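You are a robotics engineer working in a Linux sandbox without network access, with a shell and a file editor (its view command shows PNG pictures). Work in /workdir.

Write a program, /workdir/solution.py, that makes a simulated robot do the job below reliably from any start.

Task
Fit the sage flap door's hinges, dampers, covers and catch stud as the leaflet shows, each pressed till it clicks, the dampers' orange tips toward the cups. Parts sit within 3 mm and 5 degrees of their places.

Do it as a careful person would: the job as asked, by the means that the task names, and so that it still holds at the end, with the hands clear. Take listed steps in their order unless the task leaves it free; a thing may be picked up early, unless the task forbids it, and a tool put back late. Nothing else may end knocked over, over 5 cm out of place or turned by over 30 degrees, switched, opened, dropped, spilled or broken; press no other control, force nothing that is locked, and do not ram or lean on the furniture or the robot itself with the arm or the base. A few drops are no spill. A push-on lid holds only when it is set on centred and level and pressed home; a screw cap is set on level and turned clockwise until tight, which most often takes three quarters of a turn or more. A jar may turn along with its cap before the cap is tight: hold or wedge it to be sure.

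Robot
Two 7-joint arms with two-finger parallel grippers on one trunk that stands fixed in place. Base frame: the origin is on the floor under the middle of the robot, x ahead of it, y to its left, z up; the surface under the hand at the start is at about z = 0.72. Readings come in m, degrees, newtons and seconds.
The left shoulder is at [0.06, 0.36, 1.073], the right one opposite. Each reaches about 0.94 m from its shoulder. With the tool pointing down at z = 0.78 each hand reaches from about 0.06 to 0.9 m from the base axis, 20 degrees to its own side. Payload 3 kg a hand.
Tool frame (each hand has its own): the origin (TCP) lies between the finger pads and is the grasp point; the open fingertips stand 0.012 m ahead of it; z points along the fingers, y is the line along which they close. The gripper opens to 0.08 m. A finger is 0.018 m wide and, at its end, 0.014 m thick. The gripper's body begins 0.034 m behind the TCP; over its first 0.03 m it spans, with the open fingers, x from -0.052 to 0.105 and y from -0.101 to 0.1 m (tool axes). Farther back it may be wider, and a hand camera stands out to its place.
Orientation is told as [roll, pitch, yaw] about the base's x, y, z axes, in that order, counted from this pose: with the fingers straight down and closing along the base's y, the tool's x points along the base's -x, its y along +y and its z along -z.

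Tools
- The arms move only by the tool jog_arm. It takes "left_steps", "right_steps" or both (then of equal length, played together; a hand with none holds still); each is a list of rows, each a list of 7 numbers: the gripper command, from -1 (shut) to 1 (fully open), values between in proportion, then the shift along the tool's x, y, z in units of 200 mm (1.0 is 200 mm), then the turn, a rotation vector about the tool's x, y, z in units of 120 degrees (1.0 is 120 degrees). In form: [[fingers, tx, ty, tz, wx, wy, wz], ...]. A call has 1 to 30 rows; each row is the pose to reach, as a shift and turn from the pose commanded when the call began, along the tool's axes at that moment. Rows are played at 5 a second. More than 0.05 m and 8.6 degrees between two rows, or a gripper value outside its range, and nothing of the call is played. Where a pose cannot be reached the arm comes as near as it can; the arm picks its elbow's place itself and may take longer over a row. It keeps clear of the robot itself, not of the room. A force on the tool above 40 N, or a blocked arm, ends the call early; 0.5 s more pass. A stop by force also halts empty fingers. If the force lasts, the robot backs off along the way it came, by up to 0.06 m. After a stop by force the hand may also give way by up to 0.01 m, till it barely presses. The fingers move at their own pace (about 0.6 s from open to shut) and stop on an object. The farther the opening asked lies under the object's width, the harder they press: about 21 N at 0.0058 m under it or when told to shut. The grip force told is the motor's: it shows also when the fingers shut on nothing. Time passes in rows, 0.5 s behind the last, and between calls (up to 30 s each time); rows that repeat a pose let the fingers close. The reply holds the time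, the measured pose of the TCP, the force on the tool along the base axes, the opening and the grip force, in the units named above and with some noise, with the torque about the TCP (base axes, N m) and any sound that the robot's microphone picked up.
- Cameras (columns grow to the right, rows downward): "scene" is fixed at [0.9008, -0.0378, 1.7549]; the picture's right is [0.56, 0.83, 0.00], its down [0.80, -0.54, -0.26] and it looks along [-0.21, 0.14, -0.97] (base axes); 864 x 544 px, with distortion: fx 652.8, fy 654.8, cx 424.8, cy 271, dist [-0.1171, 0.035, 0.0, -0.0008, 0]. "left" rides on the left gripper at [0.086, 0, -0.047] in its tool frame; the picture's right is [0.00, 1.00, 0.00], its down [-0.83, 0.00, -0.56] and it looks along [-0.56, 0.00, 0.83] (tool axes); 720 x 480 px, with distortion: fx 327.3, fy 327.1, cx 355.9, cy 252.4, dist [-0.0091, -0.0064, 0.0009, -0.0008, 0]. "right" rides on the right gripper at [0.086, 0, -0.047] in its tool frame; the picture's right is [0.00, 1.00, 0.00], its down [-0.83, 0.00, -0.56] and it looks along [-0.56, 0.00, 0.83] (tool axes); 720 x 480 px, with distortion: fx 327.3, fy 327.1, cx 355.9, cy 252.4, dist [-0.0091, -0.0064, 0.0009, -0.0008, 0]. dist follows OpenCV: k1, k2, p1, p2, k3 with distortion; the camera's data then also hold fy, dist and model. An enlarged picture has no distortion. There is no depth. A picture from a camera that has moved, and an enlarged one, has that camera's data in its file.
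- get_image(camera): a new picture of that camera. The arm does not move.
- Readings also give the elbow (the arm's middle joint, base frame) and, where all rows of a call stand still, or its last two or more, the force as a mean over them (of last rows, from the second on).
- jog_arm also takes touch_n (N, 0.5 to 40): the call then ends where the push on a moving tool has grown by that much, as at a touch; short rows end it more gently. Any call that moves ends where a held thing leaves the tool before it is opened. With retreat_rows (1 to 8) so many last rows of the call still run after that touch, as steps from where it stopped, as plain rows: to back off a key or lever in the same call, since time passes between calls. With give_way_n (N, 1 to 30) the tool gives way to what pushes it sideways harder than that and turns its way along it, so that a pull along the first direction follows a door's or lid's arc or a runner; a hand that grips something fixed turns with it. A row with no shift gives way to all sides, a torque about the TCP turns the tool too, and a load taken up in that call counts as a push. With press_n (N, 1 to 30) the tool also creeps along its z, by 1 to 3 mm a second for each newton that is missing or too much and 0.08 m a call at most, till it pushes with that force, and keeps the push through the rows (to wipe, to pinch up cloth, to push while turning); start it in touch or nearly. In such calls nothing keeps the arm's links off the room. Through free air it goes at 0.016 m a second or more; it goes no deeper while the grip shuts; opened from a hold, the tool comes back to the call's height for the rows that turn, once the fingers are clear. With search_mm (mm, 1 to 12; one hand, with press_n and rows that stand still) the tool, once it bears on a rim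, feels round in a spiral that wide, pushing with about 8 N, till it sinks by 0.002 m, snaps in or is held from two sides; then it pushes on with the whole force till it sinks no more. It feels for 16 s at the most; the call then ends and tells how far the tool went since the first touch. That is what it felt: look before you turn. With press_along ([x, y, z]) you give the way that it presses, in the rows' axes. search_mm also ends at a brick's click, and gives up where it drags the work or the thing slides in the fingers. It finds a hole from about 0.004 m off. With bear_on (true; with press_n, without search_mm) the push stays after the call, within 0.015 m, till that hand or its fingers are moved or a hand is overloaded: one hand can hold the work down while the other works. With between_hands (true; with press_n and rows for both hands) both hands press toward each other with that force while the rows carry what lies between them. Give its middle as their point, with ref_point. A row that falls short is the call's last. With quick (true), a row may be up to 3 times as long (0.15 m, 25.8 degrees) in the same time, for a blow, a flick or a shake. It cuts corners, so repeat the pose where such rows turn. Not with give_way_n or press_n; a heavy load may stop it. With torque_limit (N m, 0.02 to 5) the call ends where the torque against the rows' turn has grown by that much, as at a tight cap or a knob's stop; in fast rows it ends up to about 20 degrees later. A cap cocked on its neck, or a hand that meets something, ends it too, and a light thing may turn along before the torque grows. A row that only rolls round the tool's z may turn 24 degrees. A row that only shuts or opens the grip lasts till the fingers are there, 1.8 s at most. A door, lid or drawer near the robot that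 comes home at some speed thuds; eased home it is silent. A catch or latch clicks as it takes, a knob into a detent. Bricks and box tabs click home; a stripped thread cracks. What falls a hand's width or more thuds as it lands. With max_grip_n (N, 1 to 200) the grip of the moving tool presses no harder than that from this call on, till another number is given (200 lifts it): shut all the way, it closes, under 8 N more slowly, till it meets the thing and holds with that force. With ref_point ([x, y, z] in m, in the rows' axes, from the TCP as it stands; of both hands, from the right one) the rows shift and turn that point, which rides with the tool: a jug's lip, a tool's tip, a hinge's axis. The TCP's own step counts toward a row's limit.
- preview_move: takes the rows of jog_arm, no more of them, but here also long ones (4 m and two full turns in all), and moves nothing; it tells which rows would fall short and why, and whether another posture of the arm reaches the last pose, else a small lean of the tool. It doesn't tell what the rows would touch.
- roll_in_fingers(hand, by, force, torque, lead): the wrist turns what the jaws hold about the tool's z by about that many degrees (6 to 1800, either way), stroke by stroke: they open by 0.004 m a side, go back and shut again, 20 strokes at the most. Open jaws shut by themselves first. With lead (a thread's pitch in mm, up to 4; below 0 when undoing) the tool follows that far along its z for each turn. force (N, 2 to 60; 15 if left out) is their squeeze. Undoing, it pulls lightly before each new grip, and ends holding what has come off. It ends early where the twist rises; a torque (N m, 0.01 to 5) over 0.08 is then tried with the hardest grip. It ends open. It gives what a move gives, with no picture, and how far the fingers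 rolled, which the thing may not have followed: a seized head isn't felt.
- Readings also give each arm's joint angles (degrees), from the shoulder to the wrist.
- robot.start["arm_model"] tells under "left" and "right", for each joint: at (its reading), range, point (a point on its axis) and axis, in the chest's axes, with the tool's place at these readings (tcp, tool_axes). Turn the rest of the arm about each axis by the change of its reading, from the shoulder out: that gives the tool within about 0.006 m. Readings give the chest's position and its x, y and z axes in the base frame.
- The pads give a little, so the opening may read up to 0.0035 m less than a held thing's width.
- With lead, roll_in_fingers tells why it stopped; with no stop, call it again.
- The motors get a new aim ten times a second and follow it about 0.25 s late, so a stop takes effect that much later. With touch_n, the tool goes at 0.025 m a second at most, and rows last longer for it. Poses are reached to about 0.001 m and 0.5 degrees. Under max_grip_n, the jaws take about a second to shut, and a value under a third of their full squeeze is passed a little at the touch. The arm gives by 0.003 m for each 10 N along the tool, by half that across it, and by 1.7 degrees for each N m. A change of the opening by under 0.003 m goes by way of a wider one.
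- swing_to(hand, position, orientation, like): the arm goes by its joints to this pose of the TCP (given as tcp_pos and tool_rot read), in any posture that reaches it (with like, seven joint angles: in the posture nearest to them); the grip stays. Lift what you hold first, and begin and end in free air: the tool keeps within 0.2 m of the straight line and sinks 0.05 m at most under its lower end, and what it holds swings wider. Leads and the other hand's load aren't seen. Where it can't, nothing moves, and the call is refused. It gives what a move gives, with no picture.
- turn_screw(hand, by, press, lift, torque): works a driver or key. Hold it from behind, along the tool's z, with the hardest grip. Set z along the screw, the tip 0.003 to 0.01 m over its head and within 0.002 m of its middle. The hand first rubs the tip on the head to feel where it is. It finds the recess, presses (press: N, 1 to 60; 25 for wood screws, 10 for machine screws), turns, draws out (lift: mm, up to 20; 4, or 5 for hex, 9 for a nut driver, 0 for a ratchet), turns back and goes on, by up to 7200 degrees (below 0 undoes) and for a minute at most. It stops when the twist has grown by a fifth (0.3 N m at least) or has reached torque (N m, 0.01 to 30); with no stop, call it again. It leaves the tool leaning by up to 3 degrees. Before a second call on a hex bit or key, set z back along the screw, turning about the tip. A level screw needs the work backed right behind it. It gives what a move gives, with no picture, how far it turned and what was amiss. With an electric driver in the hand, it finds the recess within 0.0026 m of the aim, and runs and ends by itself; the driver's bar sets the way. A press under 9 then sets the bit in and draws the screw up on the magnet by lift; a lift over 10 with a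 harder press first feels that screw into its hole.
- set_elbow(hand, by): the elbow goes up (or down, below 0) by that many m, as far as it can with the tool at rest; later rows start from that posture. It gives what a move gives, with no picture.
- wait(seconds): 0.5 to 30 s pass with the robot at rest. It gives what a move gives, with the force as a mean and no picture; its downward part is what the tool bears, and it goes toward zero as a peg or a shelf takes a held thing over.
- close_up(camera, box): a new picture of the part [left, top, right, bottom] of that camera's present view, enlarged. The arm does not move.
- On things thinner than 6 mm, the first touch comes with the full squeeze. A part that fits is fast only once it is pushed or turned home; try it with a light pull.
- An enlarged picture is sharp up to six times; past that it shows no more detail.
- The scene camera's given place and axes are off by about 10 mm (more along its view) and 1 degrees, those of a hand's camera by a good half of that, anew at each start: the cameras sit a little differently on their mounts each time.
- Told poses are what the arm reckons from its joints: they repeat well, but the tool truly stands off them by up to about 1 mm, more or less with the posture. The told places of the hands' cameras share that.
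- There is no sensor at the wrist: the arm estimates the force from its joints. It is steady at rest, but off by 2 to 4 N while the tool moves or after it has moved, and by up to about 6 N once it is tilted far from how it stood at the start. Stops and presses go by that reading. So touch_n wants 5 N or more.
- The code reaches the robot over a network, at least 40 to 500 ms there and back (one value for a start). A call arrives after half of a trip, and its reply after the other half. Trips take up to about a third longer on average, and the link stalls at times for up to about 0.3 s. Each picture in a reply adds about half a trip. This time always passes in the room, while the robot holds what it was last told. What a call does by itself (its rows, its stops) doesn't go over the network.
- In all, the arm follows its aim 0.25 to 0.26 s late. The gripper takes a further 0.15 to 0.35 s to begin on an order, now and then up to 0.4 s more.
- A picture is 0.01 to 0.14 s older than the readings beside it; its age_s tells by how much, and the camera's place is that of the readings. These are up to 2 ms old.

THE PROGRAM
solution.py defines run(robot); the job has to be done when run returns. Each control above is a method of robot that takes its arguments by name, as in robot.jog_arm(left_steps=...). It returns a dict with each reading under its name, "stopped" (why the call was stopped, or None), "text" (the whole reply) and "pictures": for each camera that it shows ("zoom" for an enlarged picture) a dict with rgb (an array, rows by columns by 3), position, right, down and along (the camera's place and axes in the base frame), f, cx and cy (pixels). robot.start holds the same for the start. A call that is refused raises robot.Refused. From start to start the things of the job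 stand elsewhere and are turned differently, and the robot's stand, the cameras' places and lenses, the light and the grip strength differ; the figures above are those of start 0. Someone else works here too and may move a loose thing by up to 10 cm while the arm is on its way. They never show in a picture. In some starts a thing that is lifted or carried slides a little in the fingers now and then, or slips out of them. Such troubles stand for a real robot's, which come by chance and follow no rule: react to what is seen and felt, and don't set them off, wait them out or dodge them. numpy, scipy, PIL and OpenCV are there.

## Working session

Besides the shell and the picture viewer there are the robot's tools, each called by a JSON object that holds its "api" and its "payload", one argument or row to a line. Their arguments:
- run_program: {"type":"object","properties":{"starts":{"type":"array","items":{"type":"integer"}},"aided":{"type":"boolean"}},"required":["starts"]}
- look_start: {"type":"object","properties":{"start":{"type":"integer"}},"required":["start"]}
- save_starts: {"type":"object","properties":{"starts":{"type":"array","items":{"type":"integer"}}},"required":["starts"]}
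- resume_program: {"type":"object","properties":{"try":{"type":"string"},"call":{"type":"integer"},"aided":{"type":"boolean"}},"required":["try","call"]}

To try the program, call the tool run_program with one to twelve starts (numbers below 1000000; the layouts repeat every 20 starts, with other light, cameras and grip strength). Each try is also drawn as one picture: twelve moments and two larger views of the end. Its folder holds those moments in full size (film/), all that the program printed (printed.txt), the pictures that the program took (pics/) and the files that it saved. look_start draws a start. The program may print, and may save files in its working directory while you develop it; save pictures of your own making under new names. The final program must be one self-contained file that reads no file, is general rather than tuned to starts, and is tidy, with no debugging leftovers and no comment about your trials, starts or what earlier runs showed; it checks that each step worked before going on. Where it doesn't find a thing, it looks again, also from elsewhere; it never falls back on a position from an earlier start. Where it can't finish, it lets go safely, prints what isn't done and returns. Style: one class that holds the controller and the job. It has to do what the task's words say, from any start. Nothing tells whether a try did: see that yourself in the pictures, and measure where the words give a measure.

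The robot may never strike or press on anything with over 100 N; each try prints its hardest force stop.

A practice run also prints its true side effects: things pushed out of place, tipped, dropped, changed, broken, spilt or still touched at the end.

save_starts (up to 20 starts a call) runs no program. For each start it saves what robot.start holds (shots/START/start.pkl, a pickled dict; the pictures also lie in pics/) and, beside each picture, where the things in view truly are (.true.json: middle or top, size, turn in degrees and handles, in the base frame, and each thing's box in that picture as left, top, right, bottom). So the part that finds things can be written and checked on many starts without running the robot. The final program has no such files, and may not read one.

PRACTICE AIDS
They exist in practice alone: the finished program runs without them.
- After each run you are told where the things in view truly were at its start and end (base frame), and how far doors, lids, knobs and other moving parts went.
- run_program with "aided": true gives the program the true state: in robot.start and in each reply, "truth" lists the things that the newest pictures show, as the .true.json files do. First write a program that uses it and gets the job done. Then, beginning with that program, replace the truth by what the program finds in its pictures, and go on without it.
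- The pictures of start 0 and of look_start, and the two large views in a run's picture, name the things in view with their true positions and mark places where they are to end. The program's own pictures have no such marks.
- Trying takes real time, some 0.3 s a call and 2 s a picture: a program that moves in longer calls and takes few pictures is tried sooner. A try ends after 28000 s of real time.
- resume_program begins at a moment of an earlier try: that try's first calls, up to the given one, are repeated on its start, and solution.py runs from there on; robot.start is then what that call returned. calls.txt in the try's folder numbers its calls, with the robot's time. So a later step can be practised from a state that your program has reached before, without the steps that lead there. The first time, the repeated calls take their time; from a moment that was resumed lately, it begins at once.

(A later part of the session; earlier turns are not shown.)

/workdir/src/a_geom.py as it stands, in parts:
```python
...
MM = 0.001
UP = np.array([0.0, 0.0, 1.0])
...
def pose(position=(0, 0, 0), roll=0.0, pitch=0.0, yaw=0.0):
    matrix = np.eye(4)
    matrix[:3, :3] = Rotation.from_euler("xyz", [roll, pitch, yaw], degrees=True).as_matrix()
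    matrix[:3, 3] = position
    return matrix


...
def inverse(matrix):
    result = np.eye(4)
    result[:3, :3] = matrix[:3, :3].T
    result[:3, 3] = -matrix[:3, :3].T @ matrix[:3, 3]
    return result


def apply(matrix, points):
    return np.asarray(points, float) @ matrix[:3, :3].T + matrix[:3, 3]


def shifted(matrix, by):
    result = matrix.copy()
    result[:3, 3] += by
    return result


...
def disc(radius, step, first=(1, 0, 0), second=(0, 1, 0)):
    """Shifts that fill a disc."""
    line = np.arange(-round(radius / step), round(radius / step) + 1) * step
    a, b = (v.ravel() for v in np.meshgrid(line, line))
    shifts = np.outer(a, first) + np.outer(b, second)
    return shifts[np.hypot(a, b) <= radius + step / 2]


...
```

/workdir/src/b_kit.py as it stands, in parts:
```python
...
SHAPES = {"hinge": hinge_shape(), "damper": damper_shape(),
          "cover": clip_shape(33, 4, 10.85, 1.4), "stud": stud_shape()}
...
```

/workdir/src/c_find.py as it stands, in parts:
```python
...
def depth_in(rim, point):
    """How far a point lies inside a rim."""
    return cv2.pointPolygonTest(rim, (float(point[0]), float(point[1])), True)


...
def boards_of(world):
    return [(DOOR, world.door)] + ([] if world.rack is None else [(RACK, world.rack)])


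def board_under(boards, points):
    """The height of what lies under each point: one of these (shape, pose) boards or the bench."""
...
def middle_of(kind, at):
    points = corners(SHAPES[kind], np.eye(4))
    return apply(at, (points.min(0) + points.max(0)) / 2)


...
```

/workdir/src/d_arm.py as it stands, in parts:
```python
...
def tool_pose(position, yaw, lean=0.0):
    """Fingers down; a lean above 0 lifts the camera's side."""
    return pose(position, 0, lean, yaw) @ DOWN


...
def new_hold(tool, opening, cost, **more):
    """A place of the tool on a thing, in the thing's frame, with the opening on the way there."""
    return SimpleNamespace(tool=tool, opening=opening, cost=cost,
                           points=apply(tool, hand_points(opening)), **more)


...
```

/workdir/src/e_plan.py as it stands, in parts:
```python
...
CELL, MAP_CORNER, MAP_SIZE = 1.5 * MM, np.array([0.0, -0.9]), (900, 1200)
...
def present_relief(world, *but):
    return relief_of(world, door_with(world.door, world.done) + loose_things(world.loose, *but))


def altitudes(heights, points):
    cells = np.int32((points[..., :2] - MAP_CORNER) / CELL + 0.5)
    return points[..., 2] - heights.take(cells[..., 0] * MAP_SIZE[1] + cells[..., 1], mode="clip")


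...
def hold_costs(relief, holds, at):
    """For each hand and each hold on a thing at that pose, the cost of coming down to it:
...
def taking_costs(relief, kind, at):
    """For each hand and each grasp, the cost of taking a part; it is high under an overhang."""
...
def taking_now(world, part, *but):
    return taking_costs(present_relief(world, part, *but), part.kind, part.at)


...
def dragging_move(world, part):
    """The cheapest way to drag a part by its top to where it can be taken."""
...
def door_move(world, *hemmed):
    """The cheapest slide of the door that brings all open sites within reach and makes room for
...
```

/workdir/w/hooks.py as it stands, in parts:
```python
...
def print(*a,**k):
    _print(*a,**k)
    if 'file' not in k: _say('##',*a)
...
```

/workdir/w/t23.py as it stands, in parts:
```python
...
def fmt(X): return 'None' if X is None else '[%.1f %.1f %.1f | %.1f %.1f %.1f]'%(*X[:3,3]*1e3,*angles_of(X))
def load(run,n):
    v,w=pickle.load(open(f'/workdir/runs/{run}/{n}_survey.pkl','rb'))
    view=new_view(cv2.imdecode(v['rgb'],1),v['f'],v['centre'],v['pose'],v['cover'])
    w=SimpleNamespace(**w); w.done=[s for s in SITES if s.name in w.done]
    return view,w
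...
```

```bash
cd /workdir; cat src/c_find.py
```

```text
# ---------------------------------------------------------------- finding things

def tints(rgb, blur=1.0):
    """Logarithms of red over green, of blue over green, and of green."""
    red, green, blue = cv2.split(np.log(cv2.GaussianBlur(rgb.astype(np.float32), (0, 0), blur) + 4))
    return red - green, blue - green, green


def millimetre(view):
    """Pixels to the millimetre on the bench."""
    return MM * scale(view, ground(view, view.size / 2, BENCH_Z))


def smoothed(mask, size, *steps):
    """The mask after these morphological steps with a round brush that many pixels wide."""
    brush = cv2.getStructuringElement(cv2.MORPH_ELLIPSE, (2 * int(size / 2) + 1,) * 2)
    mask = mask.astype(np.uint8)
    for step in steps:
        mask = cv2.morphologyEx(mask, step, brush)
    return mask > 0


def patches(view, mask, height):
    """The outlines of the mask's patches on a level plane, the largest first."""
    found = cv2.findContours(mask.astype(np.uint8), cv2.RETR_EXTERNAL, cv2.CHAIN_APPROX_SIMPLE)[0]
    return [np.float32(ground(view, contour[:, 0], height)[:, :2])
            for contour in sorted(found, key=cv2.contourArea, reverse=True)]


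def rectangle(rim):
    """Middle, length, width and the long side's direction of the least rectangle round a rim."""
    middle, (length, width), yaw = cv2.minAreaRect(rim / MM)
    if length < width:
        length, width, yaw = width, length, yaw + 90
    return np.array(middle) * MM, length * MM, width * MM, yaw


def polygon(rim, tolerance):
    """The corners of a convex figure that keeps within tolerance (m) of a rim's hull."""
    return cv2.approxPolyDP(cv2.convexHull(rim), tolerance, True)[:, 0]


def depth_in(rim, point):
    """How far a point lies inside a rim."""
    return cv2.pointPolygonTest(rim, (float(point[0]), float(point[1])), True)


def hull_mask(view, rim, height):
    mask = np.zeros(view.rgb.shape[:2], np.uint8)
    pixels = project(view, np.c_[rim, np.full(len(rim), height)])
    return cv2.fillConvexPoly(mask, cv2.convexHull(np.int32(pixels)), 1) > 0


def sampled(view, mask, points):
    pixels = np.clip(project(view, points), 0, view.size - 1).astype(int)
    return mask[pixels[..., 1], pixels[..., 0]]


def door_tint(view, door):
    """The tints of the door's face, which tell the colour cast of a camera."""
    points = apply(door, disc(0.07, 0.005))
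    points = points[inside(view, project(view, points))]
    return np.array([np.median(sampled(view, plane, points)) for plane in tints(view.rgb)])


def colours(view, tint):
    """Masks of the colours in a view of the bench, judged against the wood's own colour."""
    shown, planes = view.rgb[..., 0] > 0, tints(view.rgb)
    wood = tint + [0.40, -0.08, -0.07]
    woody = shown & (np.abs(planes[0] - wood[0]) < 0.08) & (np.abs(planes[1] - wood[1]) < 0.1)
    red, blue, light = (plane - np.float32(np.median(plane[woody]) if woody.any() else guess)
                        for plane, guess in zip(planes, wood))
    green = (red + blue < -0.17) & (red < -0.15)
    gaudy = green | (blue - red > 0.8)
    grey, brass = shown & ~gaudy & (blue - red > 0.28), shown & ~gaudy & (blue < -0.27)
    return SimpleNamespace(
        gaudy=gaudy, grey=grey, brass=brass, orange=red > 0.17,
        wood=shown & ~green & ~brass & (blue - red < 0.15), white=grey & (light > 0.05),
        pale=shown & (blue > 0.08) & (light > -0.7), slate=grey & (light > -1.4) & (light < 0.2),
        black=grey & (light < -0.7) | shown & (light < -1.1), mm=millimetre(view))


def find_door(view, done):
    """The pose of the door with these sites done, from its green face and its holes, or None."""
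    red, blue, _ = tints(view.rgb)
    green = (red + blue < -0.27) & (red < 0.06) & (blue - red > -0.42)
    face = smoothed(green, 8 * millimetre(view), cv2.MORPH_OPEN, cv2.MORPH_CLOSE)
    for rim in patches(view, face, DOOR_Z)[:3]:
        middle, length, width, yaw = rectangle(rim)
        if 0.32 < length < 0.41 and 0.15 < width < 0.23:
            guesses = [pose([*middle, DOOR_Z], yaw=yaw + turn) for turn in (0, 180)]
            mark, at = best_fit([crop(view, corners(DOOR, guesses[0]), 0.07)],
                                merged(door_with(np.eye(4), done)), guesses,
                                firmness((20, 20, 30), (1, 1, 3)), (12, 8, 5, 3.5, 2.5, 1.8))
            if mark > 0.35:
                return at
    return None


def laid_flat(view, door):
    """The level pose, at the door's known height, that shows at the same place in the view."""
    return pose(ground(view, project(view, door[:3, 3]), DOOR_Z), yaw=yaw_of(door))


def find_door_near(view, door):
    """Mark and pose of the bare door in a wide view from a hand, given roughly where it lies."""
    plan = plan_view([view], door[:3, 3], 0.3, MM)
    guesses = [shifted(turned(door, turn), rise * MM * UP)
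               for turn in (-2, 0, 2) for rise in range(-20, 21, 10)]
    ranked = scan([plan], DOOR, guesses, disc(0.09, 0.004), 0.004)
    return best_fit([view], DOOR, leading(ranked, 6, 0.004), firmness((10, 10, 10), (1, 1, 2)),
                    (12, 8, 5, 3, 2, 1.4))


def find_bench(view, hue, door):
    """The convex rim of the wooden top that the door lies on."""
    top = smoothed(hue.wood | silhouette(view, [(DOOR, door)], 0.03), 4 * hue.mm, cv2.MORPH_CLOSE)
    top = smoothed(top, 20 * hue.mm, cv2.MORPH_OPEN)
    _, labels = cv2.connectedComponents(top.astype(np.uint8))
    column, row = project(view, door[:3, 3]).astype(int)
    rim = patches(view, labels == labels[row, column], BENCH_Z)[0]
    return polygon(rim, 0.004)


def sides(rim):
    """Middle, length and direction of each side of a polygon."""
    return [((a + b) / 2, norm(b - a), np.degrees(np.arctan2(*(b - a)[::-1])))
            for a, b in zip(rim, np.roll(rim, -1, 0))]


def find_leaflet(view, hue):
    """The pose of the leaflet's stand, or None."""
    paper = smoothed(hue.white, 4 * hue.mm, cv2.MORPH_OPEN)
    rims = patches(view, smoothed(paper, 12 * hue.mm, cv2.MORPH_CLOSE), BENCH_Z)
    guesses = [pose([*middle, BENCH_Z], yaw=yaw) for rim in rims[:5]
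               for middle, length, yaw in sides(polygon(rim, 0.02)) if abs(length - 0.42) < 0.05]
    mark, at = best_fit([view], LEAFLET, guesses, firmness((15, 15, 2), (0.5, 0.5, 3)),
                        (16, 10, 6, 4))
    return at if mark > 0.4 else None


def find_rack(view, hue, door, bench):
    """The pose of the hinges' rack, which stands square to the bench near the door, or None."""
    ranked, shifts = [], disc(0.42, 0.004)
    for yaw in {round(yaw + turn) % 360 for _, length, yaw in sides(bench) if length > 0.3
                for turn in range(0, 360, 90)}:
        at = pose([*door[:2, 3], RACK_Z], yaw=yaw)
        wooden = sampled(view, hue.wood, corners(RACK, at)[4:8] + shifts[:, None]).sum(1) >= 3
        ranked += scan([view], RACK, [at], shifts[wooden], 0.004) if wooden.any() else []
    mark, at = best_fit([view], RACK, leading(ranked, 4, 0.004),
                        firmness((5, 5, 1), (0.2, 0.2, 1.5)), (6, 4, 2.5))
    return at if mark > 0.28 else None


def find_fixtures(view, hue, world):
    """Adds to the world what it still lacks of the bench, the leaflet and the rack."""
    if world.bench is None:
        world.bench = find_bench(view, hue, world.door)
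    if world.leaflet is None:
        world.leaflet = find_leaflet(view, hue)
    if world.rack is None:
        world.rack = find_rack(view, hue, world.door, world.bench)


def boards_of(world):
    return [(DOOR, world.door)] + ([] if world.rack is None else [(RACK, world.rack)])


def board_under(boards, points):
    """The height of what lies under each point: one of these (shape, pose) boards or the bench."""
    heights = np.full(len(points), (BENCH_Z + MAT_Z) / 2)
    for shape, at in boards:
        within = np.abs(apply(inverse(at), points)[:, :2]) < shape.corners[0].max(0)[:2]
        heights[within.all(1)] = at[2, 3]
    return heights


def in_solid(boards, point):
    """Whether a point lies within the bench or a board, away from the rims of its holes."""
    rims = np.vstack([apply(at, shape.samples[shape.samples[:, 14] < 0, :3])
                      for shape, at in boards])
    return (point[2] < board_under(boards, point[None])[0]
            and norm((rims - point)[:, :2], axis=1).min() > 0.007)


def lacks(world, kind):
    return sum(part.kind == kind for part in world.loose) < len(open_sites(world, kind))


def middle_of(kind, at):
    points = corners(SHAPES[kind], np.eye(4))
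    return apply(at, (points.min(0) + points.max(0)) / 2)


def apart(part, other):
    """The distance between the middles of two parts; infinite unless they are of one kind."""
    middles = [middle_of(one.kind, one.at)[:2] for one in (part, other)]
    return norm(middles[0] - middles[1]) if part.kind == other.kind else np.inf


def overlap(part, other):
    """Whether two parts take up much the same place on the bench."""
    bodies = [cv2.convexHull(np.float32(apply(one.at, SHAPES[one.kind].corners[0])[:, :2] / MM))
              for one in (part, other)]
    return cv2.intersectConvexConvex(*bodies)[0] > 0.3 * min(map(cv2.contourArea, bodies))


def unspun(kind, at):
    """The same pose, but for a stud without the meaningless turn about its own axis."""
    if kind != "stud":
        return at
    x, y, _ = ((1, 0, 0) if abs(at[2, 2]) > 0.9 else np.cross(UP, at[:3, 2])) @ at[:3, :3]
    return at @ pose(yaw=np.degrees(np.arctan2(y, x)))


def yaws_of(kind, rest, step):
    return [0] if kind == "stud" and rest[0] % 180 == 0 else range(0, 360, step)


def likeness(view, hue, kind, at):
    """How much the view looks like a part at that pose, from 0 to 1: by the edges, by the colours
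    of the pieces, and by whether it stands out from what is round it."""
    shape, paints = SHAPES[kind], PAINT[kind]
    part = crop(view, corners(shape, at), 0.008)
    left, top = np.rint(view.centre - part.centre).astype(int)
    window = np.s_[top:top + part.size[1], left:left + part.size[0]]
    pieces = np.full(part.rgb.shape[:2], -1, np.int16)
    middles = apply(at, [piece.mean(0) for piece in shape.corners])
    for piece in np.argsort(-norm(middles - view.pose[:3, 3], axis=1)):
        cv2.fillConvexPoly(pieces, piece_hull(part, shape.corners[piece], at), int(piece))
    pieces[silhouette(part, view.cover)] = -1
    ring = silhouette(part, [(shape, at)], 0.006) & ~silhouette(part, [(shape, at)], 0.003)
    if not ring.any() or (pieces < 0).all():
        return 0.0
    alone = min(1, 1.5 - 6 * getattr(hue, paints[0])[window][ring].mean())
    mark = agreement(part, shape, at, 0.7 * MM) * max(alone, closedness(part, shape, at))
    for paint in set(paints) - {None}:
        mask = np.isin(pieces, [piece for piece, own in enumerate(paints) if own == paint])
        if mask.sum() > 12 * hue.mm ** 2:
            share = getattr(hue, paint)[window][mask].mean()
            if paint == "brass":
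                share *= max(0, 1 - 4 * (hue.grey & hue.pale)[window][mask].mean())
            mark *= min(1, share / (0.6 if paint == paints[0] else 0.25))
    return mark


def find_kind(view, hue, free, world, kind, rests):
    """All that looks like this kind of part in the free pixels."""
    shape, step, boards = SHAPES[kind], STEPS[kind], boards_of(world)
    colour = np.float32(getattr(hue, PAINT[kind][0]) & free)
    dense = cv2.blur(colour, (round(13 * hue.mm),) * 2) > (0.25 if kind == "stud" else 0.55)
    stride = max(1, round(step / MM * hue.mm))
    pixels = stride * np.argwhere(dense[::stride, ::stride])[:, ::-1]
    astride = range(-20, 37, 4) if kind in ("damper", "cover") and world.done else [0]
    guesses = [world.door @ site.seat @ pose(np.array([0, along, 4]) * MM)
               for site in open_sites(world, kind) for along in astride]
    guesses += [part.at for part in world.earlier if part.kind == kind]
    if kind == "hinge" and world.rack is not None:
        guesses += [world.rack @ pose(cup * MM) for cup in RACK_CUPS]
    heights = board_under(boards[:1 if kind == "hinge" else 2], ground(view, pixels, DOOR_Z + 0.01))
    for rest in rests:
        lying = resting(shape, *rest, 0)
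        body = apply(lying, shape.corners[0].mean(0))
        lying = shifted(lying, body * [-1, -1, 0])
        places = ground(view, pixels, heights[:, None] + body[2])
        places[:, 2] = heights
        cells, cell_of = np.unique(places // [0.09, 0.09, 0.005], axis=0, return_inverse=True)
        ranked = []
        for here in (places[cell_of == cell] for cell in range(len(cells))):
            ranked += scan([crop(view, here, np.ptp(corners(shape, lying)) + 0.01)], shape,
                           [pose(here.mean(0), yaw=yaw) @ lying
                            for yaw in yaws_of(kind, rest, 8 if kind == "hinge" else 12)],
                           here - here.mean(0), step)
        guesses += leading(ranked, 20 if rest == RESTS[kind][0] else 8, step)
    found = []
    for guess in guesses:
        at = fit([crop(view, corners(shape, guess), 0.012)], shape, guess,
                 firmness((3, 3, 1.5), (3, 3, 6)), (3, 2, 1.4, 1))
        part = SimpleNamespace(kind=kind, at=at)
        doubts = sum(apart(part, other) < 0.008 for other in world.refuted)
        part.mark = likeness(view, hue, kind, at) * 0.7 ** doubts
        if at[2, 3] > board_under(boards, at[None, :3, 3])[0] - 0.003:
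            found.append(part)
    return found


def find_closely(views, world, part):
    """The mark and the pose of a part near the place where it seems to be, in views from several
    sides. Where no steady way to lie fits well, it may be leaning on something."""
    kind, shape, step, boards = part.kind, SHAPES[part.kind], STEPS[part.kind], boards_of(world)
    middle = middle_of(kind, part.at)[:2]
    seats = [world.door @ site.seat[:, 3] for site in open_sites(world, kind)]
    heights = np.r_[board_under(boards, corners(shape, part.at)),
                    [seat[2] for seat in seats if norm(seat[:2] - middle) < 0.04]]
    levels = np.arange(heights.min() - 0.008, heights.max() + 0.007, 1.5 * step)
    place = np.r_[middle, levels.mean()]
    shifts = np.vstack([disc(6 * step, step) + (level - place[2]) * UP for level in levels])
    things = surroundings(world, part)
    covered = [new_view(view.rgb, view.f, view.centre, view.pose, view.cover + things)
               for view in views]
    for rests, count in ((RESTS[kind], 12), (RESTS[kind] + LEANS[kind], 24)):
        guesses = [pose(place, yaw=yaw) @ resting(shape, *rest, 0)
                   for rest in rests for yaw in yaws_of(kind, rest, 15)]
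        guesses = [part.at] + leading(scan(views, shape, guesses, shifts, step), count, step)
        mark, at = best_fit(covered, shape, guesses, firmness((6, 6, 8), (10, 10, 10)),
                            (5, 3.5, 2.5, 1.8, 1.3, 1))
        if kind == "stud" and in_solid(boards, apply(at, shape.corners[1].mean(0))):
            at = at @ pose(11 * MM * UP, roll=180)  # its head looks the same from both sides
        mark *= corners(shape, at)[:, 2].min() > BENCH_Z - 0.004
        if mark > 0.55:
            break
    return mark, unspun(kind, at)


def find_clutter(view, hue, bench, free):
    """The rims of the light, green or blue things, other than specks, in the free pixels."""
    things = smoothed((hue.white | hue.gaudy) & free, 3 * hue.mm, cv2.MORPH_OPEN)
    rims = patches(view, smoothed(things, 8 * hue.mm, cv2.MORPH_CLOSE), BENCH_Z)
    return [cv2.convexHull(rim)[:, 0] for rim in rims
            if rectangle(rim)[1] > 0.03 and depth_in(bench, rectangle(rim)[0]) > 0.02]


def find_by_tips(view, hue, free, world):
    """The likeliest damper for each orange spot in the free pixels that no known one explains."""
    shape, step, found = SHAPES["damper"], STEPS["damper"], []
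    things = door_with(world.door, world.done) + loose_things(world.loose)
    known = silhouette(view, [thing for thing in things if thing[0] is shape], 0.004)
    for rim in patches(view, smoothed(hue.orange & free & ~known, 3 * hue.mm, cv2.MORPH_OPEN),
                       DOOR_Z)[:6]:
        spot, guesses = np.r_[rectangle(rim)[0], DOOR_Z], []
        for rest, yaw in itertools.product(RESTS["damper"], range(0, 360, 12)):
            at = turned(resting(shape, *rest, BENCH_Z + 0.005), yaw)
            tip = apply(at, shape.corners[-1].mean(0))
            guesses.append(shifted(at, ground(view, project(view, spot), tip[2]) - tip))
        close = crop(view, spot[None], 0.06)
        close.cover += things[1:]
        guesses = leading(scan([close], shape, guesses, disc(step, step), step), 10, step)
        mark, at = best_fit([close], shape, guesses, firmness((2, 2, 1.5), (3, 3, 6)), (3, 2, 1.4))
        if mark > 0.4:
            found.append(SimpleNamespace(kind="damper", at=at, mark=mark))
    return found


def sightings(view, hue, world, thorough):
    """Yields what looks like the parts that the world still lacks in a plan view, the likeliest
    first; also notes the clutter. A thorough search takes in odd ways to lie and faint signs."""
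    leaflet = [thing for thing in fixtures(world) if thing[0] is LEAFLET]
    fitted, shown = door_with(world.door, world.done)[1:], view.rgb[..., 0] > 0
    bench = hull_mask(view, world.bench, BENCH_Z) & shown & ~silhouette(view, leaflet, 0.003)
    reach = np.any([hull_mask(view, (shoulder + disc(0.93, 0.05))[:, :2], BENCH_Z)
                    for shoulder in SHOULDERS.values()], axis=0)

    def free():
        return bench & ~silhouette(view, fitted + loose_things(world.loose), 0.003)

    def search(*kinds):
        where = free() & reach
        return [part for kind in kinds if lacks(world, kind) for part in find_kind(
            view, hue, where, world, kind, RESTS[kind][:None if thorough else USUAL[kind]])]

    def sifted(found):
        tried = []
        for part in sorted(found, key=lambda entry: -entry.mark):
            alike = [other for other in tried if other.kind == part.kind]
            if (lacks(world, part.kind) and part.mark > (0.1 if thorough else 0.22)
                    and len(alike) < 5 and all(apart(part, other) > 0.01 for other in alike)
                    and not any(overlap(part, other) for other in world.loose)):
                tried.append(part)
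                yield part

    yield from sifted(search("hinge"))
    world.clutter = world.clutter or find_clutter(
        view, hue, world.bench, free() & ~silhouette(view, [(DOOR, world.door)], 0.004))
    for rim in world.clutter:
        if rectangle(rim)[1] > 0.06:
            bench &= ~hull_mask(view, rim, BENCH_Z)
    yield from sifted(search("damper", "cover", "stud"))
    if thorough and lacks(world, "damper"):
        yield from sifted(find_by_tips(view, hue, bench & reach, world))
```

View /workdir/runs/047_start268/o060_damper.jpg

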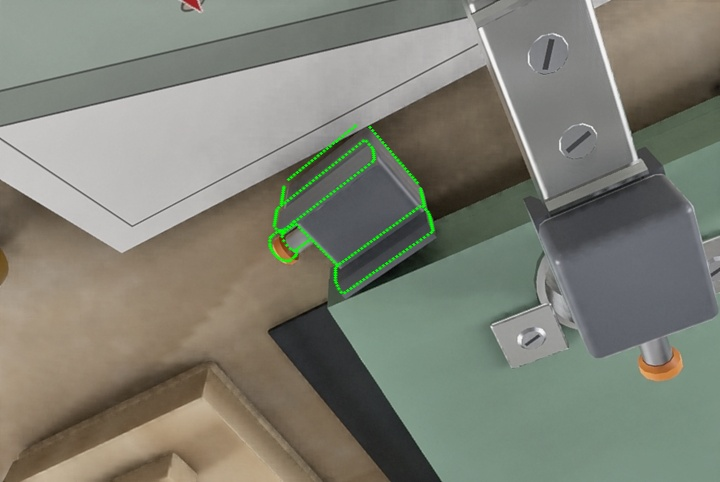

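```bash
cd /workdir; cat w/t23.py; cat w/t26.py; cat src/d_arm.py
```

```text
import cv2,numpy as np,pickle,sys
sys.path.insert(0,'/workdir')
from types import SimpleNamespace
src=''.join(open(f'/workdir/src/{n}').read() for n in ('a_geom.py','b_kit.py','c_find.py','d_arm.py','e_plan.py','f_job.py'))
exec(src)
def fmt(X): return 'None' if X is None else '[%.1f %.1f %.1f | %.1f %.1f %.1f]'%(*X[:3,3]*1e3,*angles_of(X))
def load(run,n):
    v,w=pickle.load(open(f'/workdir/runs/{run}/{n}_survey.pkl','rb'))
    view=new_view(cv2.imdecode(v['rgb'],1),v['f'],v['centre'],v['pose'],v['cover'])
    w=SimpleNamespace(**w); w.done=[s for s in SITES if s.name in w.done]
    return view,w
if __name__=='__main__':
    rows=[]
    for run,ns,P in (('046_start268',('o055','o060','o061'),(0.638,0.313,0.739)),('046_start263',('o061','o062','o063'),(0.597,0.122,0.77))):
        ims=[]
        for n in ns:
            view,w=load(run,n); hue=colours(view,door_tint(view,w.door))
            p=project(view,np.array(P)).astype(int); win=np.s_[p[1]-70:p[1]+70,p[0]-70:p[0]+70]
            known=silhouette(view,[(LEAFLET,w.leaflet)]+door_with(w.door,w.done)[1:],0.003)
            m=np.dstack([hue.slate,known,hue.orange]).astype(np.uint8)*200
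            ims+= [cv2.resize(x,None,fx=2,fy=2) for x in (view.rgb[win][:,:,::-1],m[win])]
        rows.append(np.hstack(ims))
    cv2.imwrite('/workdir/w/a.png',np.vstack(rows))
from t17 import *
def P(kind,x,y,z,r,p,yaw): return SimpleNamespace(kind=kind,at=pose(np.array([x,y,z])*MM,r,p,yaw),approached=False,set_aside=False,mark=.7)
def go(path,L,which):
    v,w=survey_of(path); w.loose=L; w.bumps=[]; w.slide=None; f=Mock(w,np.random.default_rng(0)); f.dropped=L[which]
    print('taking',taking_now(w,L[which]).min(),'drag',dragging_move(w,L[which]).cost)
    try:
        for _ in range(14):
            if not open_sites(w): break
            f.advance()
    except RuntimeError as e: f.o.append('FAIL '+str(e))
    print(*f.o)
go('/workdir/runs/046_start268/o055_survey.pkl',[P('damper',640,311.8,733.6,-90,0,46),P('damper',290.2,175.9,728.8,0,0,-170.5),P('stud',576.6,425.3,729,0,0,0),P('cover',390.5,120,731,0,0,-128),P('cover',496.8,73,731,0,0,-6)],0)
go('/workdir/runs/046_start263/o061_survey.pkl',[P('damper',602.2,128.2,768.2,1.6,-1.6,-35),P('damper',289,43,728.5,0,0,-165.2),P('stud',516,-159,728,57,0,96),P('cover',484,-123,731,0,0,47),P('cover',618,-243,731,0,0,67)],0)


# ---------------------------------------------------------------- the arms and their grasps

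HANDS = ("left", "right")
OTHER = {"left": "right", "right": "left"}
SHOULDERS = {"left": np.array([0.06, 0.36, 1.073]), "right": np.array([0.06, -0.36, 1.073])}
SIDE = {"left": 1, "right": -1}
HAND_EYE = (0.086, 0, -0.047)
READY_JOINTS = [10, 0, 0, 135, 0, 47, 15]
PARKED_JOINTS = [-23, -29, -37, 145, -20, 60, -1]
DOWN = np.diag([-1.0, 1.0, -1.0, 1.0])


def tool_pose(position, yaw, lean=0.0):
    """Fingers down; a lean above 0 lifts the camera's side."""
    return pose(position, 0, lean, yaw) @ DOWN


def tool_at(model, angles):
    """The tool's pose in the chest's frame at these joint angles."""
    tool = pose(model["tcp"])
    tool[:3, :3] = np.transpose(model["tool_axes"])
    turns = np.radians(np.subtract(angles, model["at"]))[:, None] * model["axis"]
    for joint, turn in zip(map(pose, model["point"][::-1]), turns[::-1]):
        tool = joint @ twist(np.r_[0, 0, 0, turn]) @ inverse(joint) @ tool
    return tool


def posture(hand, tools):
    """For tool poses, how far the arm is stretched (m), and the tool's turn against the arm's
    direction, counted the way that the wrist can make it."""
    arm = tools[..., :3, 3] - 0.207 * tools[..., :3, 2] - SHOULDERS[hand]
    x, y, z = np.moveaxis(np.einsum("...ij,...i->...j", tools[..., :3, :3], arm), -1, 0)
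    return (np.hypot(np.hypot(x, y) - 0.088, z),
            wrapped(np.degrees(np.arctan2(-y, -x)), -45 * SIDE[hand]))


def strain(hand, tools):
    """The cost of reaching tool poses: near 0 where it is easy, infinite where it can't be done."""
    stretch, turn = posture(hand, tools)
    turn = np.abs(turn + 45 * SIDE[hand])
    across = norm(tools[..., :2, 3] - SHOULDERS[OTHER[hand]][:2], axis=-1)
    cost = (stretch / 2 + np.maximum(stretch - 0.66, 0) / 0.04 + np.maximum(turn - 130, 0) / 40
            + np.maximum(0.42 - across, 0) / 0.1)
    possible = (stretch < 0.703) & (stretch > 0.24) & (turn < 152) & (across > 0.34)
    return np.where(possible, cost, np.inf)


def meeting_pose(taker, bench):
    """The pose well over the bench at which a hand, with its camera on top, takes a part over."""
    place = max(itertools.product((0.47, 0.52, 0.57), (0, 0.08, -0.08), [0.92]),
                key=lambda point: min(depth_in(bench, point), 0.13))
    return pose(place, pitch=-90) @ pose(roll=90 * SIDE[taker])


def way_up(tool):
    """The steepest direction that runs along the faces of the pads."""
    return unit(UP - tool[2, 1] * tool[:3, 1])


def straight(start, end, step):
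    """Poses along the straight way, a step (m) apart at the most."""
    distance, angle = gap(start, end)
    count = int(max(distance / step, angle / 7)) + 1
    return [between(start, end, (k + 1) / count) for k in range(count)]


def swing(hand, start, end, step):
    """Poses along a way round the shoulder on which the wrist stays within its range."""
    def polar(tool):
        x, y, z = tool[:3, 3] - SHOULDERS[hand]
        bearing = np.degrees(np.arctan2(y, x))
        local = pose(yaw=-bearing) @ tool @ DOWN
        lean = unit(np.cross(UP, local[:3, 2])) * np.radians(tilt_of(local))
        turn = wrapped(yaw_of(twist(np.r_[0, 0, 0, -lean]) @ local), posture(hand, tool)[1])
        return np.r_[bearing, np.hypot(x, y), z, turn, lean]

    def unpolar(bearing, radius, z, turn, *lean):
        return (pose(SHOULDERS[hand], yaw=bearing) @ twist([radius, 0, z, *lean])
                @ pose(yaw=turn) @ DOWN)

    ends = polar(start), polar(end)
    ends[1][0] = wrapped(ends[1][0], ends[0][0])
    fine = [unpolar(*values) for values in np.linspace(*ends, 9)]
    rows = 8 * max(max(np.divide(gap(a, b), (step, step * 175))) for a, b in zip(fine, fine[1:]))
    return [unpolar(*values) for values in np.linspace(*ends, int(rows) + 2)[1:]]


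def finger_shape(opening):
    """Both fingers, in the tool's frame."""
    shape, inner = new_shape(), opening / MM / 2
    for side in (-1, 1):
        pad, root = (inner - 0.6, inner + 15), (inner, inner + 27)
        add_box(shape, (-9.5, 9.5), np.multiply(side, pad), (-10, 12.5), outlined=False)
        add_box(shape, (-11, 11), np.multiply(side, root), (-34, -8), outlined=False)
    return shape


@functools.cache
def hand_points(opening):
    """Points on the underside of the fingers, the body and the camera, in the tool's frame."""
    def lattice(x, y, z, spacing):
        lines = (np.linspace(a, b, int(np.ceil((b - a) / spacing)) + 1) for a, b in (x, y))
        return np.array(list(itertools.product(*lines, [z]))) * MM

    finger = np.vstack([lattice((-9, 9), (0, 14), 12, 3.5), lattice((-9, 9), (0, 15), 0, 4),
                        lattice((-10, 10), (0, 20), -10, 4), lattice((-11, 11), (0, 27), -22, 5)])
    finger[:, 1] += opening / 2
    body = [lattice((-52, 52), (-101, 101), z, spacing) for z, spacing in ((-34, 7), (-64, 35))]
    camera = lattice((52, 105), (-24, 24), -46, 7)
    return np.vstack([finger, finger * [1, -1, 1], *body, camera])


def new_hold(tool, opening, cost, **more):
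    """A place of the tool on a thing, in the thing's frame, with the opening on the way there."""
    return SimpleNamespace(tool=tool, opening=opening, cost=cost,
                           points=apply(tool, hand_points(opening)), **more)


def grasps_of(spots, spins, width, fits=True):
    """Grasps from above; spots hold y and z (mm) of the TCP and a cost. Only those with fits
    leave the part free to be pressed in."""
    return [new_hold(tool_pose(np.array([0, y, z + abs(lean) / 7]) * MM, spin, lean),
                     (width + slack) * MM, cost + abs(lean) / 40 + 0.7 * (slack < 12),
                     width=width * MM, fits=fits)
            for (y, z, cost), spin, lean, slack
            in itertools.product(spots, spins, (0, 10, -10, 20, -20), (12, 6))]


def grasps_round(centres, spins, width, leans=range(30, 331, 10), depths=(0, 4, 8, 11)):
    """Grasps for a part that doesn't lie the right way up; the TCP stays depth (mm) short of
    a centre, the first of which is the best."""
    return [new_hold(tool_pose(np.multiply(centre, MM), spin, lean) @ pose(-depth * MM * UP),
                     (width + 12) * MM, depth / 8 + (centre != centres[0]) + 2 * (lean % 315 < 46),
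                     width=width * MM, fits=False)
            for centre, spin, lean, depth in itertools.product(centres, spins, leans, depths)]


def grasps_askew(grasps):
    """These grasps rolled to either side, for a part that leans; the pads then set it straight."""
    return [new_hold(grasp.tool @ pose(0.007 * UP, roll) @ pose(-0.007 * UP), grasp.opening + 0.002,
                     grasp.cost + 3, width=grasp.width, fits=False, straight=grasp)
            for grasp in grasps for roll in (-25, 25)]


def fouls(grasp, shape):
    """Whether the hand would run into the part that it is to grasp."""
    x, y, z = apply(inverse(grasp.tool), shape.samples[:, :3]).T
    fingers = (np.abs(x) < 0.009) & (np.abs(y) > grasp.width / 2 + MM) & (z < 0.012)
    return (fingers | (np.abs(x) < 0.052) & (z < -0.034)).any()


def settled(grasp):
    """The grasp as it is once the fingers have shut."""
    return getattr(grasp, "straight", grasp)


def grasps_aside(centre, spins, width, aside, lean=0):
    """Grasps with the pads' edges, aside (mm) off the centre, for a part that is hemmed in."""
    return [new_hold(tool_pose(np.multiply(centre, MM), spin, lean)
                     @ pose((side * aside * MM, 0, -abs(more) / 7 * MM), pitch=more),
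                     (width + 7) * MM, 2.5 + abs(more) / 40, width=width * MM, fits=False)
            for spin, side, more in itertools.product(spins, (-1, 1), (0, 20, -20))]


SIDEWISE, ENDWISE = (90, -90), (0, 180)
ON_ARM = [grasp for grasp in grasps_round(
    [(0, y, 17) for y in (20, 38, 60)], SIDEWISE, 17.8,
    [0, 15, 30, 45, 135, 165, 195, 225, 315, 330, 345], depths=(5, 10))
    if not fouls(grasp, SHAPES["hinge"])]
ON_TIP = [new_hold(pose(np.array([0, -27.5, 9.2]) * MM, roll=90) @ tool_pose((0, 0, 0), spin),
                   0.018, 4, width=0.008, fits=False) for spin in range(0, 360, 30)]
GRASPS = {
    "hinge": (grasps_of([(16, 21, 0), (16, 25, 0.6)], SIDEWISE, 17.8)
              + grasps_of([(28, 23, 0.8), (50, 24, 1.2)], SIDEWISE, 17.8, fits=False)
              + ON_ARM + grasps_askew(ON_ARM)
              + grasps_round([(0, 0, -6)], ENDWISE, 34.6, range(60, 301, 10), depths=(4, 8))),
    "damper": (grasps_of([(0, 10, 0), (0, 15, 0.6)], SIDEWISE, 24.3)
               + grasps_of([(-6, 13, 1.5), (-6, 18, 3)], ENDWISE, 39.1, fits=False)
               + grasps_aside((0, 0, 15), SIDEWISE, 24.3, 8)
               + grasps_round([(0, 0, 5), (0, -7, 3), (0, 7, 3)], SIDEWISE, 24.3)
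               + grasps_round([(0, -6, 8)], ENDWISE, 39.1, depths=(0, 4, 7, 10)) + ON_TIP),
    "cover": (grasps_of([(0, 5, 0), (0, 8.5, 0.6)], SIDEWISE, 24.3)
              + grasps_of([(0, 8.5, 1.5)], ENDWISE, 33, fits=False)
              + grasps_aside((0, 0, 8.5), SIDEWISE, 24.3, 10)
              + grasps_aside((0, 0, 8.5), ENDWISE, 33, 7)
              + grasps_round([(0, 0, -2), (0, -10, -3), (0, 10, -3)], SIDEWISE, 24.3)
              + grasps_round([(0, 0, 1), (-9, 0, -3), (9, 0, -3)], ENDWISE, 33, depths=(0, 4, 7))),
    "stud": (grasps_of([(0, 16, 0)], SAME["stud"], 18)
             + grasps_round([(0, 0, 5.5)], SIDEWISE, 18, range(40, 131, 10))
             + grasps_round([(0, 0, 5.5)], SIDEWISE, 18, range(230, 321, 10))
             + grasps_aside((0, 0, 16), SAME["stud"], 18, 5)
             + grasps_round([(0, 0, -13)], SAME["stud"], 7.6, leans=[180], depths=[0])
             + grasps_aside((0, 0, -13), SAME["stud"], 7.6, 5, lean=180))}

# Places from which a hand's camera looks at a part: nine leans for each of 24 turns.
VIEWPOINTS = [new_hold(pose((0, 0, 0), roll, pitch, yaw) @ tool_pose(0.1 * UP, 0), 0.06,
                       (abs(roll) + abs(pitch)) / 30)
              for yaw in range(0, 360, 15) for roll in (0, 18, -18) for pitch in (0, 18, -18)]

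# To slide the door, one hand forks a corner; the other pinches the wall behind a cup hole or forks
# the opposite corner.
PINCHES = [new_hold(tool_pose((cup + [0, 18.25, 4]) * MM, spin, lean), 0.014, lean / 20, closed=0)
           for cup in CUPS for spin in (0, 180) for lean in (0, 10)]
FORKS = [new_hold(tool_pose(np.array([x * 173.6, y * 83.6, z + abs(lean) / 7]) * MM,
                            x * y * 45 + spin, lean),
                  0.048, 2 + z / 6 + abs(lean) / 20, closed=0.038)
         for x, y, z, spin, lean
         in itertools.product((-1, 1), (-1, 1), (-1, 5), (0, 180), (0, 15, -15))]
```

```bash
cd /workdir/w; export OMP_NUM_THREADS=1 OPENBLAS_NUM_THREADS=1; cat > t27.py <<'E'
from t23 import *
v,w=load('047_start268','o062')
part=[p for p in w.loose if p.kind=='damper'][0]
print(fmt(part.at), 'bumps',len(w.bumps))
print(taking_now(w,part).min(), dragging_move(w,part).cost)
relief, boards = present_relief(w, part), boards_of(w)
points, place = apply(part.at, SHAPES[part.kind].samples[:, :3]), middle_of(part.kind, part.at)
crest = points[points[:, 2] > points[:, 2].max() - 0.003]
top = np.r_[crest.mean(0)[:2], crest[:, 2].max() + 0.012]
back, depth = inverse(part.at), min(0.035, depth_in(w.bench, place))
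holds = [new_hold(back @ tool_pose(top + aside + abs(lean) / 9 * MM * UP, yaw, lean), 0.004,150 * norm(aside) + abs(lean) / 15)
             for aside in disc(0.012, 0.006) for yaw in range(0, 360, 30) for lean in (0, 12, -12, 25, -25, 38)]
first=hold_costs(relief, holds, part.at); print('first',first.min())
for shift in np.vstack([disc(0.032, 0.008), disc(0.09, 0.03)]):
    way = [shifted(part.at, share * shift) for share in (0.35, 0.7, 1)]
    hemmed = (altitudes(relief.narrow, np.linspace(points, points + shift, 7)) < -0.005).sum(1)
    if hemmed.max()<hemmed[0]+30:
        print(shift[:2]*1e3,hemmed,np.ptp(board_under(boards, np.array([place, place + 1.3 * shift]))),[round(taking_costs(relief, part.kind, at).min(),1) for at in way])
print('door_move',door_move(w,part))
h=relief.narrow; c=((place[:2]-MAP_CORNER)/CELL).astype(int)
im=np.clip((h[c[0]-100:c[0]+100,c[1]-100:c[1]+100]-0.72)*4000,0,255).astype(np.uint8); im=cv2.cvtColor(cv2.resize(im,None,fx=3,fy=3,interpolation=0),cv2.COLOR_GRAY2BGR)
for p in points: 
    q=((p[:2]-MAP_CORNER)/CELL-c+100)*3; cv2.circle(im,(int(q[1]),int(q[0])),1,(0,0,255))
cv2.imwrite('a.png',im)
E
python3 t27.py
```

```text
Traceback (most recent call last):
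  File "/workdir/w/t27.py", line 3, in <module>
    part=[p for p in w.loose if p.kind=='damper'][0]
         ~~~~~~~~~~~~~~~~~~~~~~~~~~~~~~~~~~~~~~~~^^^
IndexError: list index out of range
```

View /workdir/w/a.png

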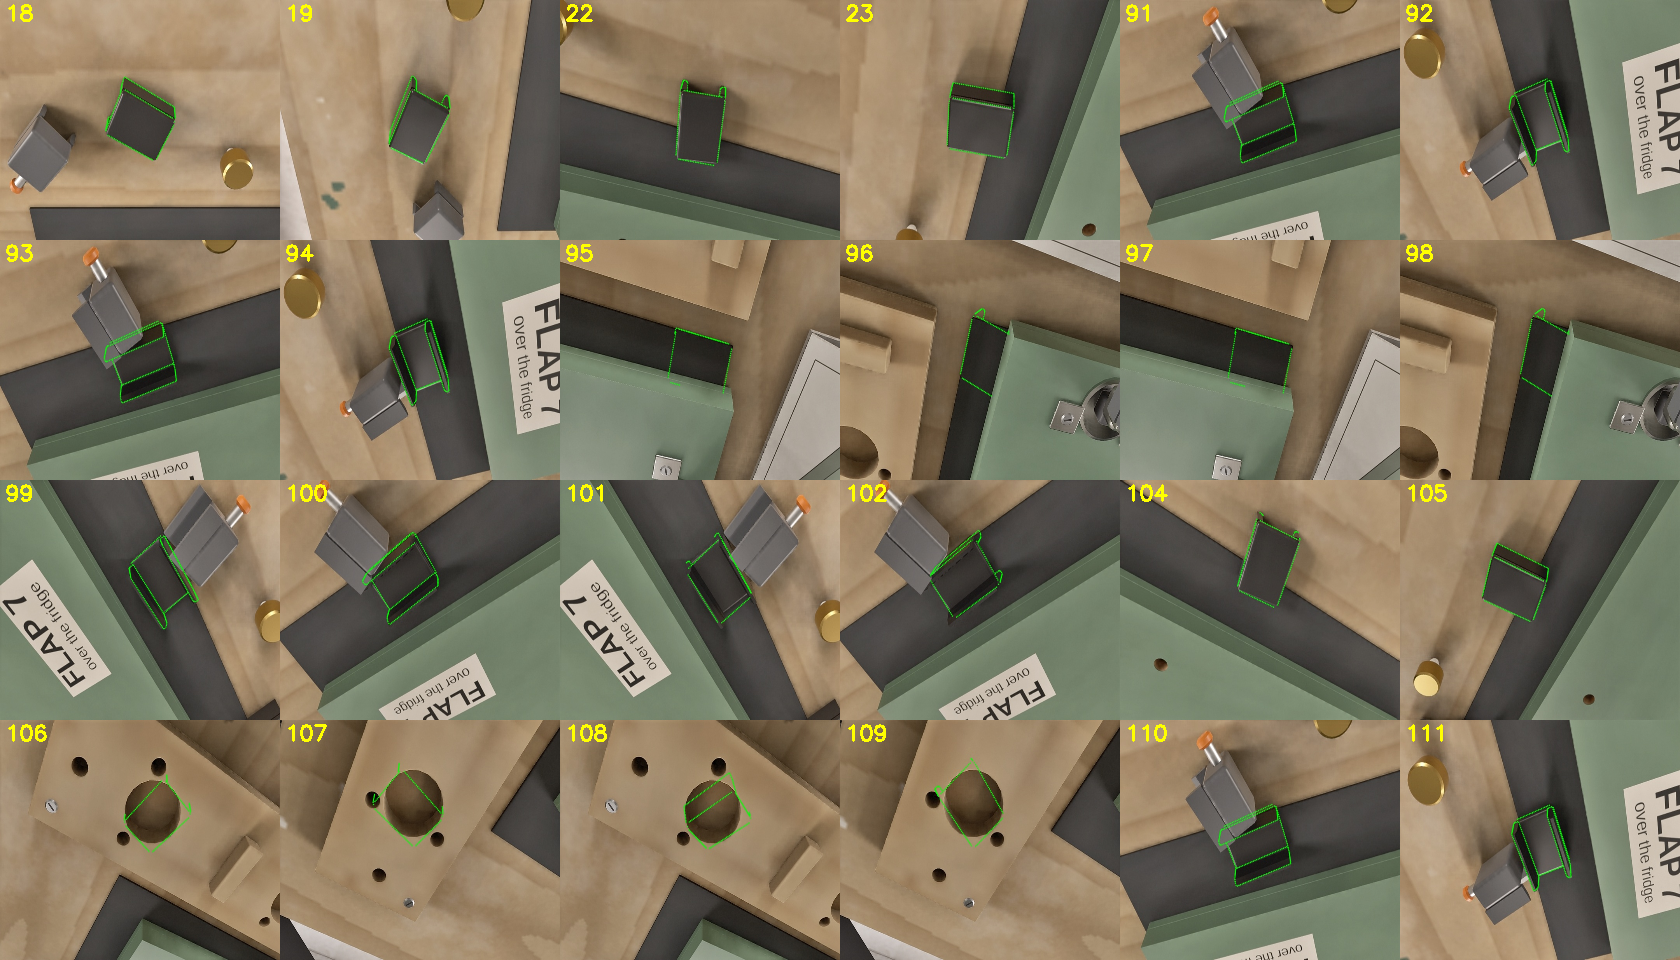

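```bash
cd /workdir/w; export OMP_NUM_THREADS=1 OPENBLAS_NUM_THREADS=1; python3 - <<'E'
s=open('t27.py').read()
s=s.replace("part=[p for p in w.loose if p.kind=='damper'][0]","""def P(kind,x,y,z,r,p,yaw): return SimpleNamespace(kind=kind,at=pose(np.array([x,y,z])*MM,r,p,yaw),approached=False,set_aside=False,mark=.7)
w.loose=[P('damper',616.1,333.7,733.3,-179.5,-0.4,54.2),P('stud',576.1,425.7,728.6,-4.6,-2.6,0),P('cover',390.5,120,731,0,0,-128),P('cover',496.8,73,731,0,0,-6)]
part=w.loose[0]""")
open('t27.py','w').write(s)
E
python3 t27.py
```

```text
[616.1 333.7 733.3 | -179.5 -0.4 54.2] bumps 0
inf inf
first 0.2180813689166531
[ 8. -8.] [0 0 3 0 0 0 0] 0.0 [np.float64(inf), np.float64(inf), np.float64(inf)]
[16. -8.] [0 0 0 0 0 0 0] 0.0 [np.float64(inf), np.float64(inf), np.float64(inf)]
[0. 0.] [0 0 0 0 0 0 0] 0.0 [np.float64(inf), np.float64(inf), np.float64(inf)]
[8. 0.] [0 0 0 0 0 0 0] 0.0 [np.float64(inf), np.float64(inf), np.float64(inf)]
[16.  0.] [ 0  0  0  0  1  8 24] 0.0 [np.float64(inf), np.float64(inf), np.float64(inf)]
[-8.  8.] [0 0 0 0 0 0 0] 0.0 [np.float64(inf), np.float64(inf), np.float64(inf)]
[0. 8.] [0 0 0 0 0 0 0] 0.0 [np.float64(inf), np.float64(inf), np.float64(inf)]
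[8. 8.] [ 0  0  0  0  0  6 19] 0.0 [np.float64(inf), np.float64(inf), np.float64(inf)]
[-24.  16.] [ 0  8  8  8  9  9 10] 0.0 [np.float64(inf), np.float64(inf), np.float64(3.8)]
[-16.  16.] [0 0 0 0 0 0 0] 0.0 [np.float64(inf), np.float64(inf), np.float64(inf)]
[-8. 16.] [0 0 0 0 0 0 0] 0.0 [np.float64(inf), np.float64(inf), np.float64(inf)]
[ 0. 16.] [ 0  0  0  0  0  5 14] 0.0 [np.float64(inf), np.float64(inf), np.float64(inf)]
[-24.  24.] [0 0 0 0 0 0 0] 0.0 [np.float64(inf), np.float64(inf), np.float64(inf)]
[-16.  24.] [0 0 0 0 0 0 0] 0.0 [np.float64(inf), np.float64(inf), np.float64(inf)]
[-8. 24.] [ 0  0  0  0  0  3 12] 0.0 [np.float64(inf), np.float64(inf), np.float64(inf)]
[-16.  32.] [ 0  0  0  0  0  1 13] 0.0 [np.float64(inf), np.float64(inf), np.float64(inf)]
[0. 0.] [0 0 0 0 0 0 0] 0.0 [np.float64(inf), np.float64(inf), np.float64(inf)]
[-30.  30.] [0 3 0 0 0 0 0] 0.0 [np.float64(inf), np.float64(inf), np.float64(inf)]
[-60.  60.] [0 0 0 0 0 0 0] 0.0 [np.float64(inf), np.float64(inf), np.float64(2.7)]
door_move None
```

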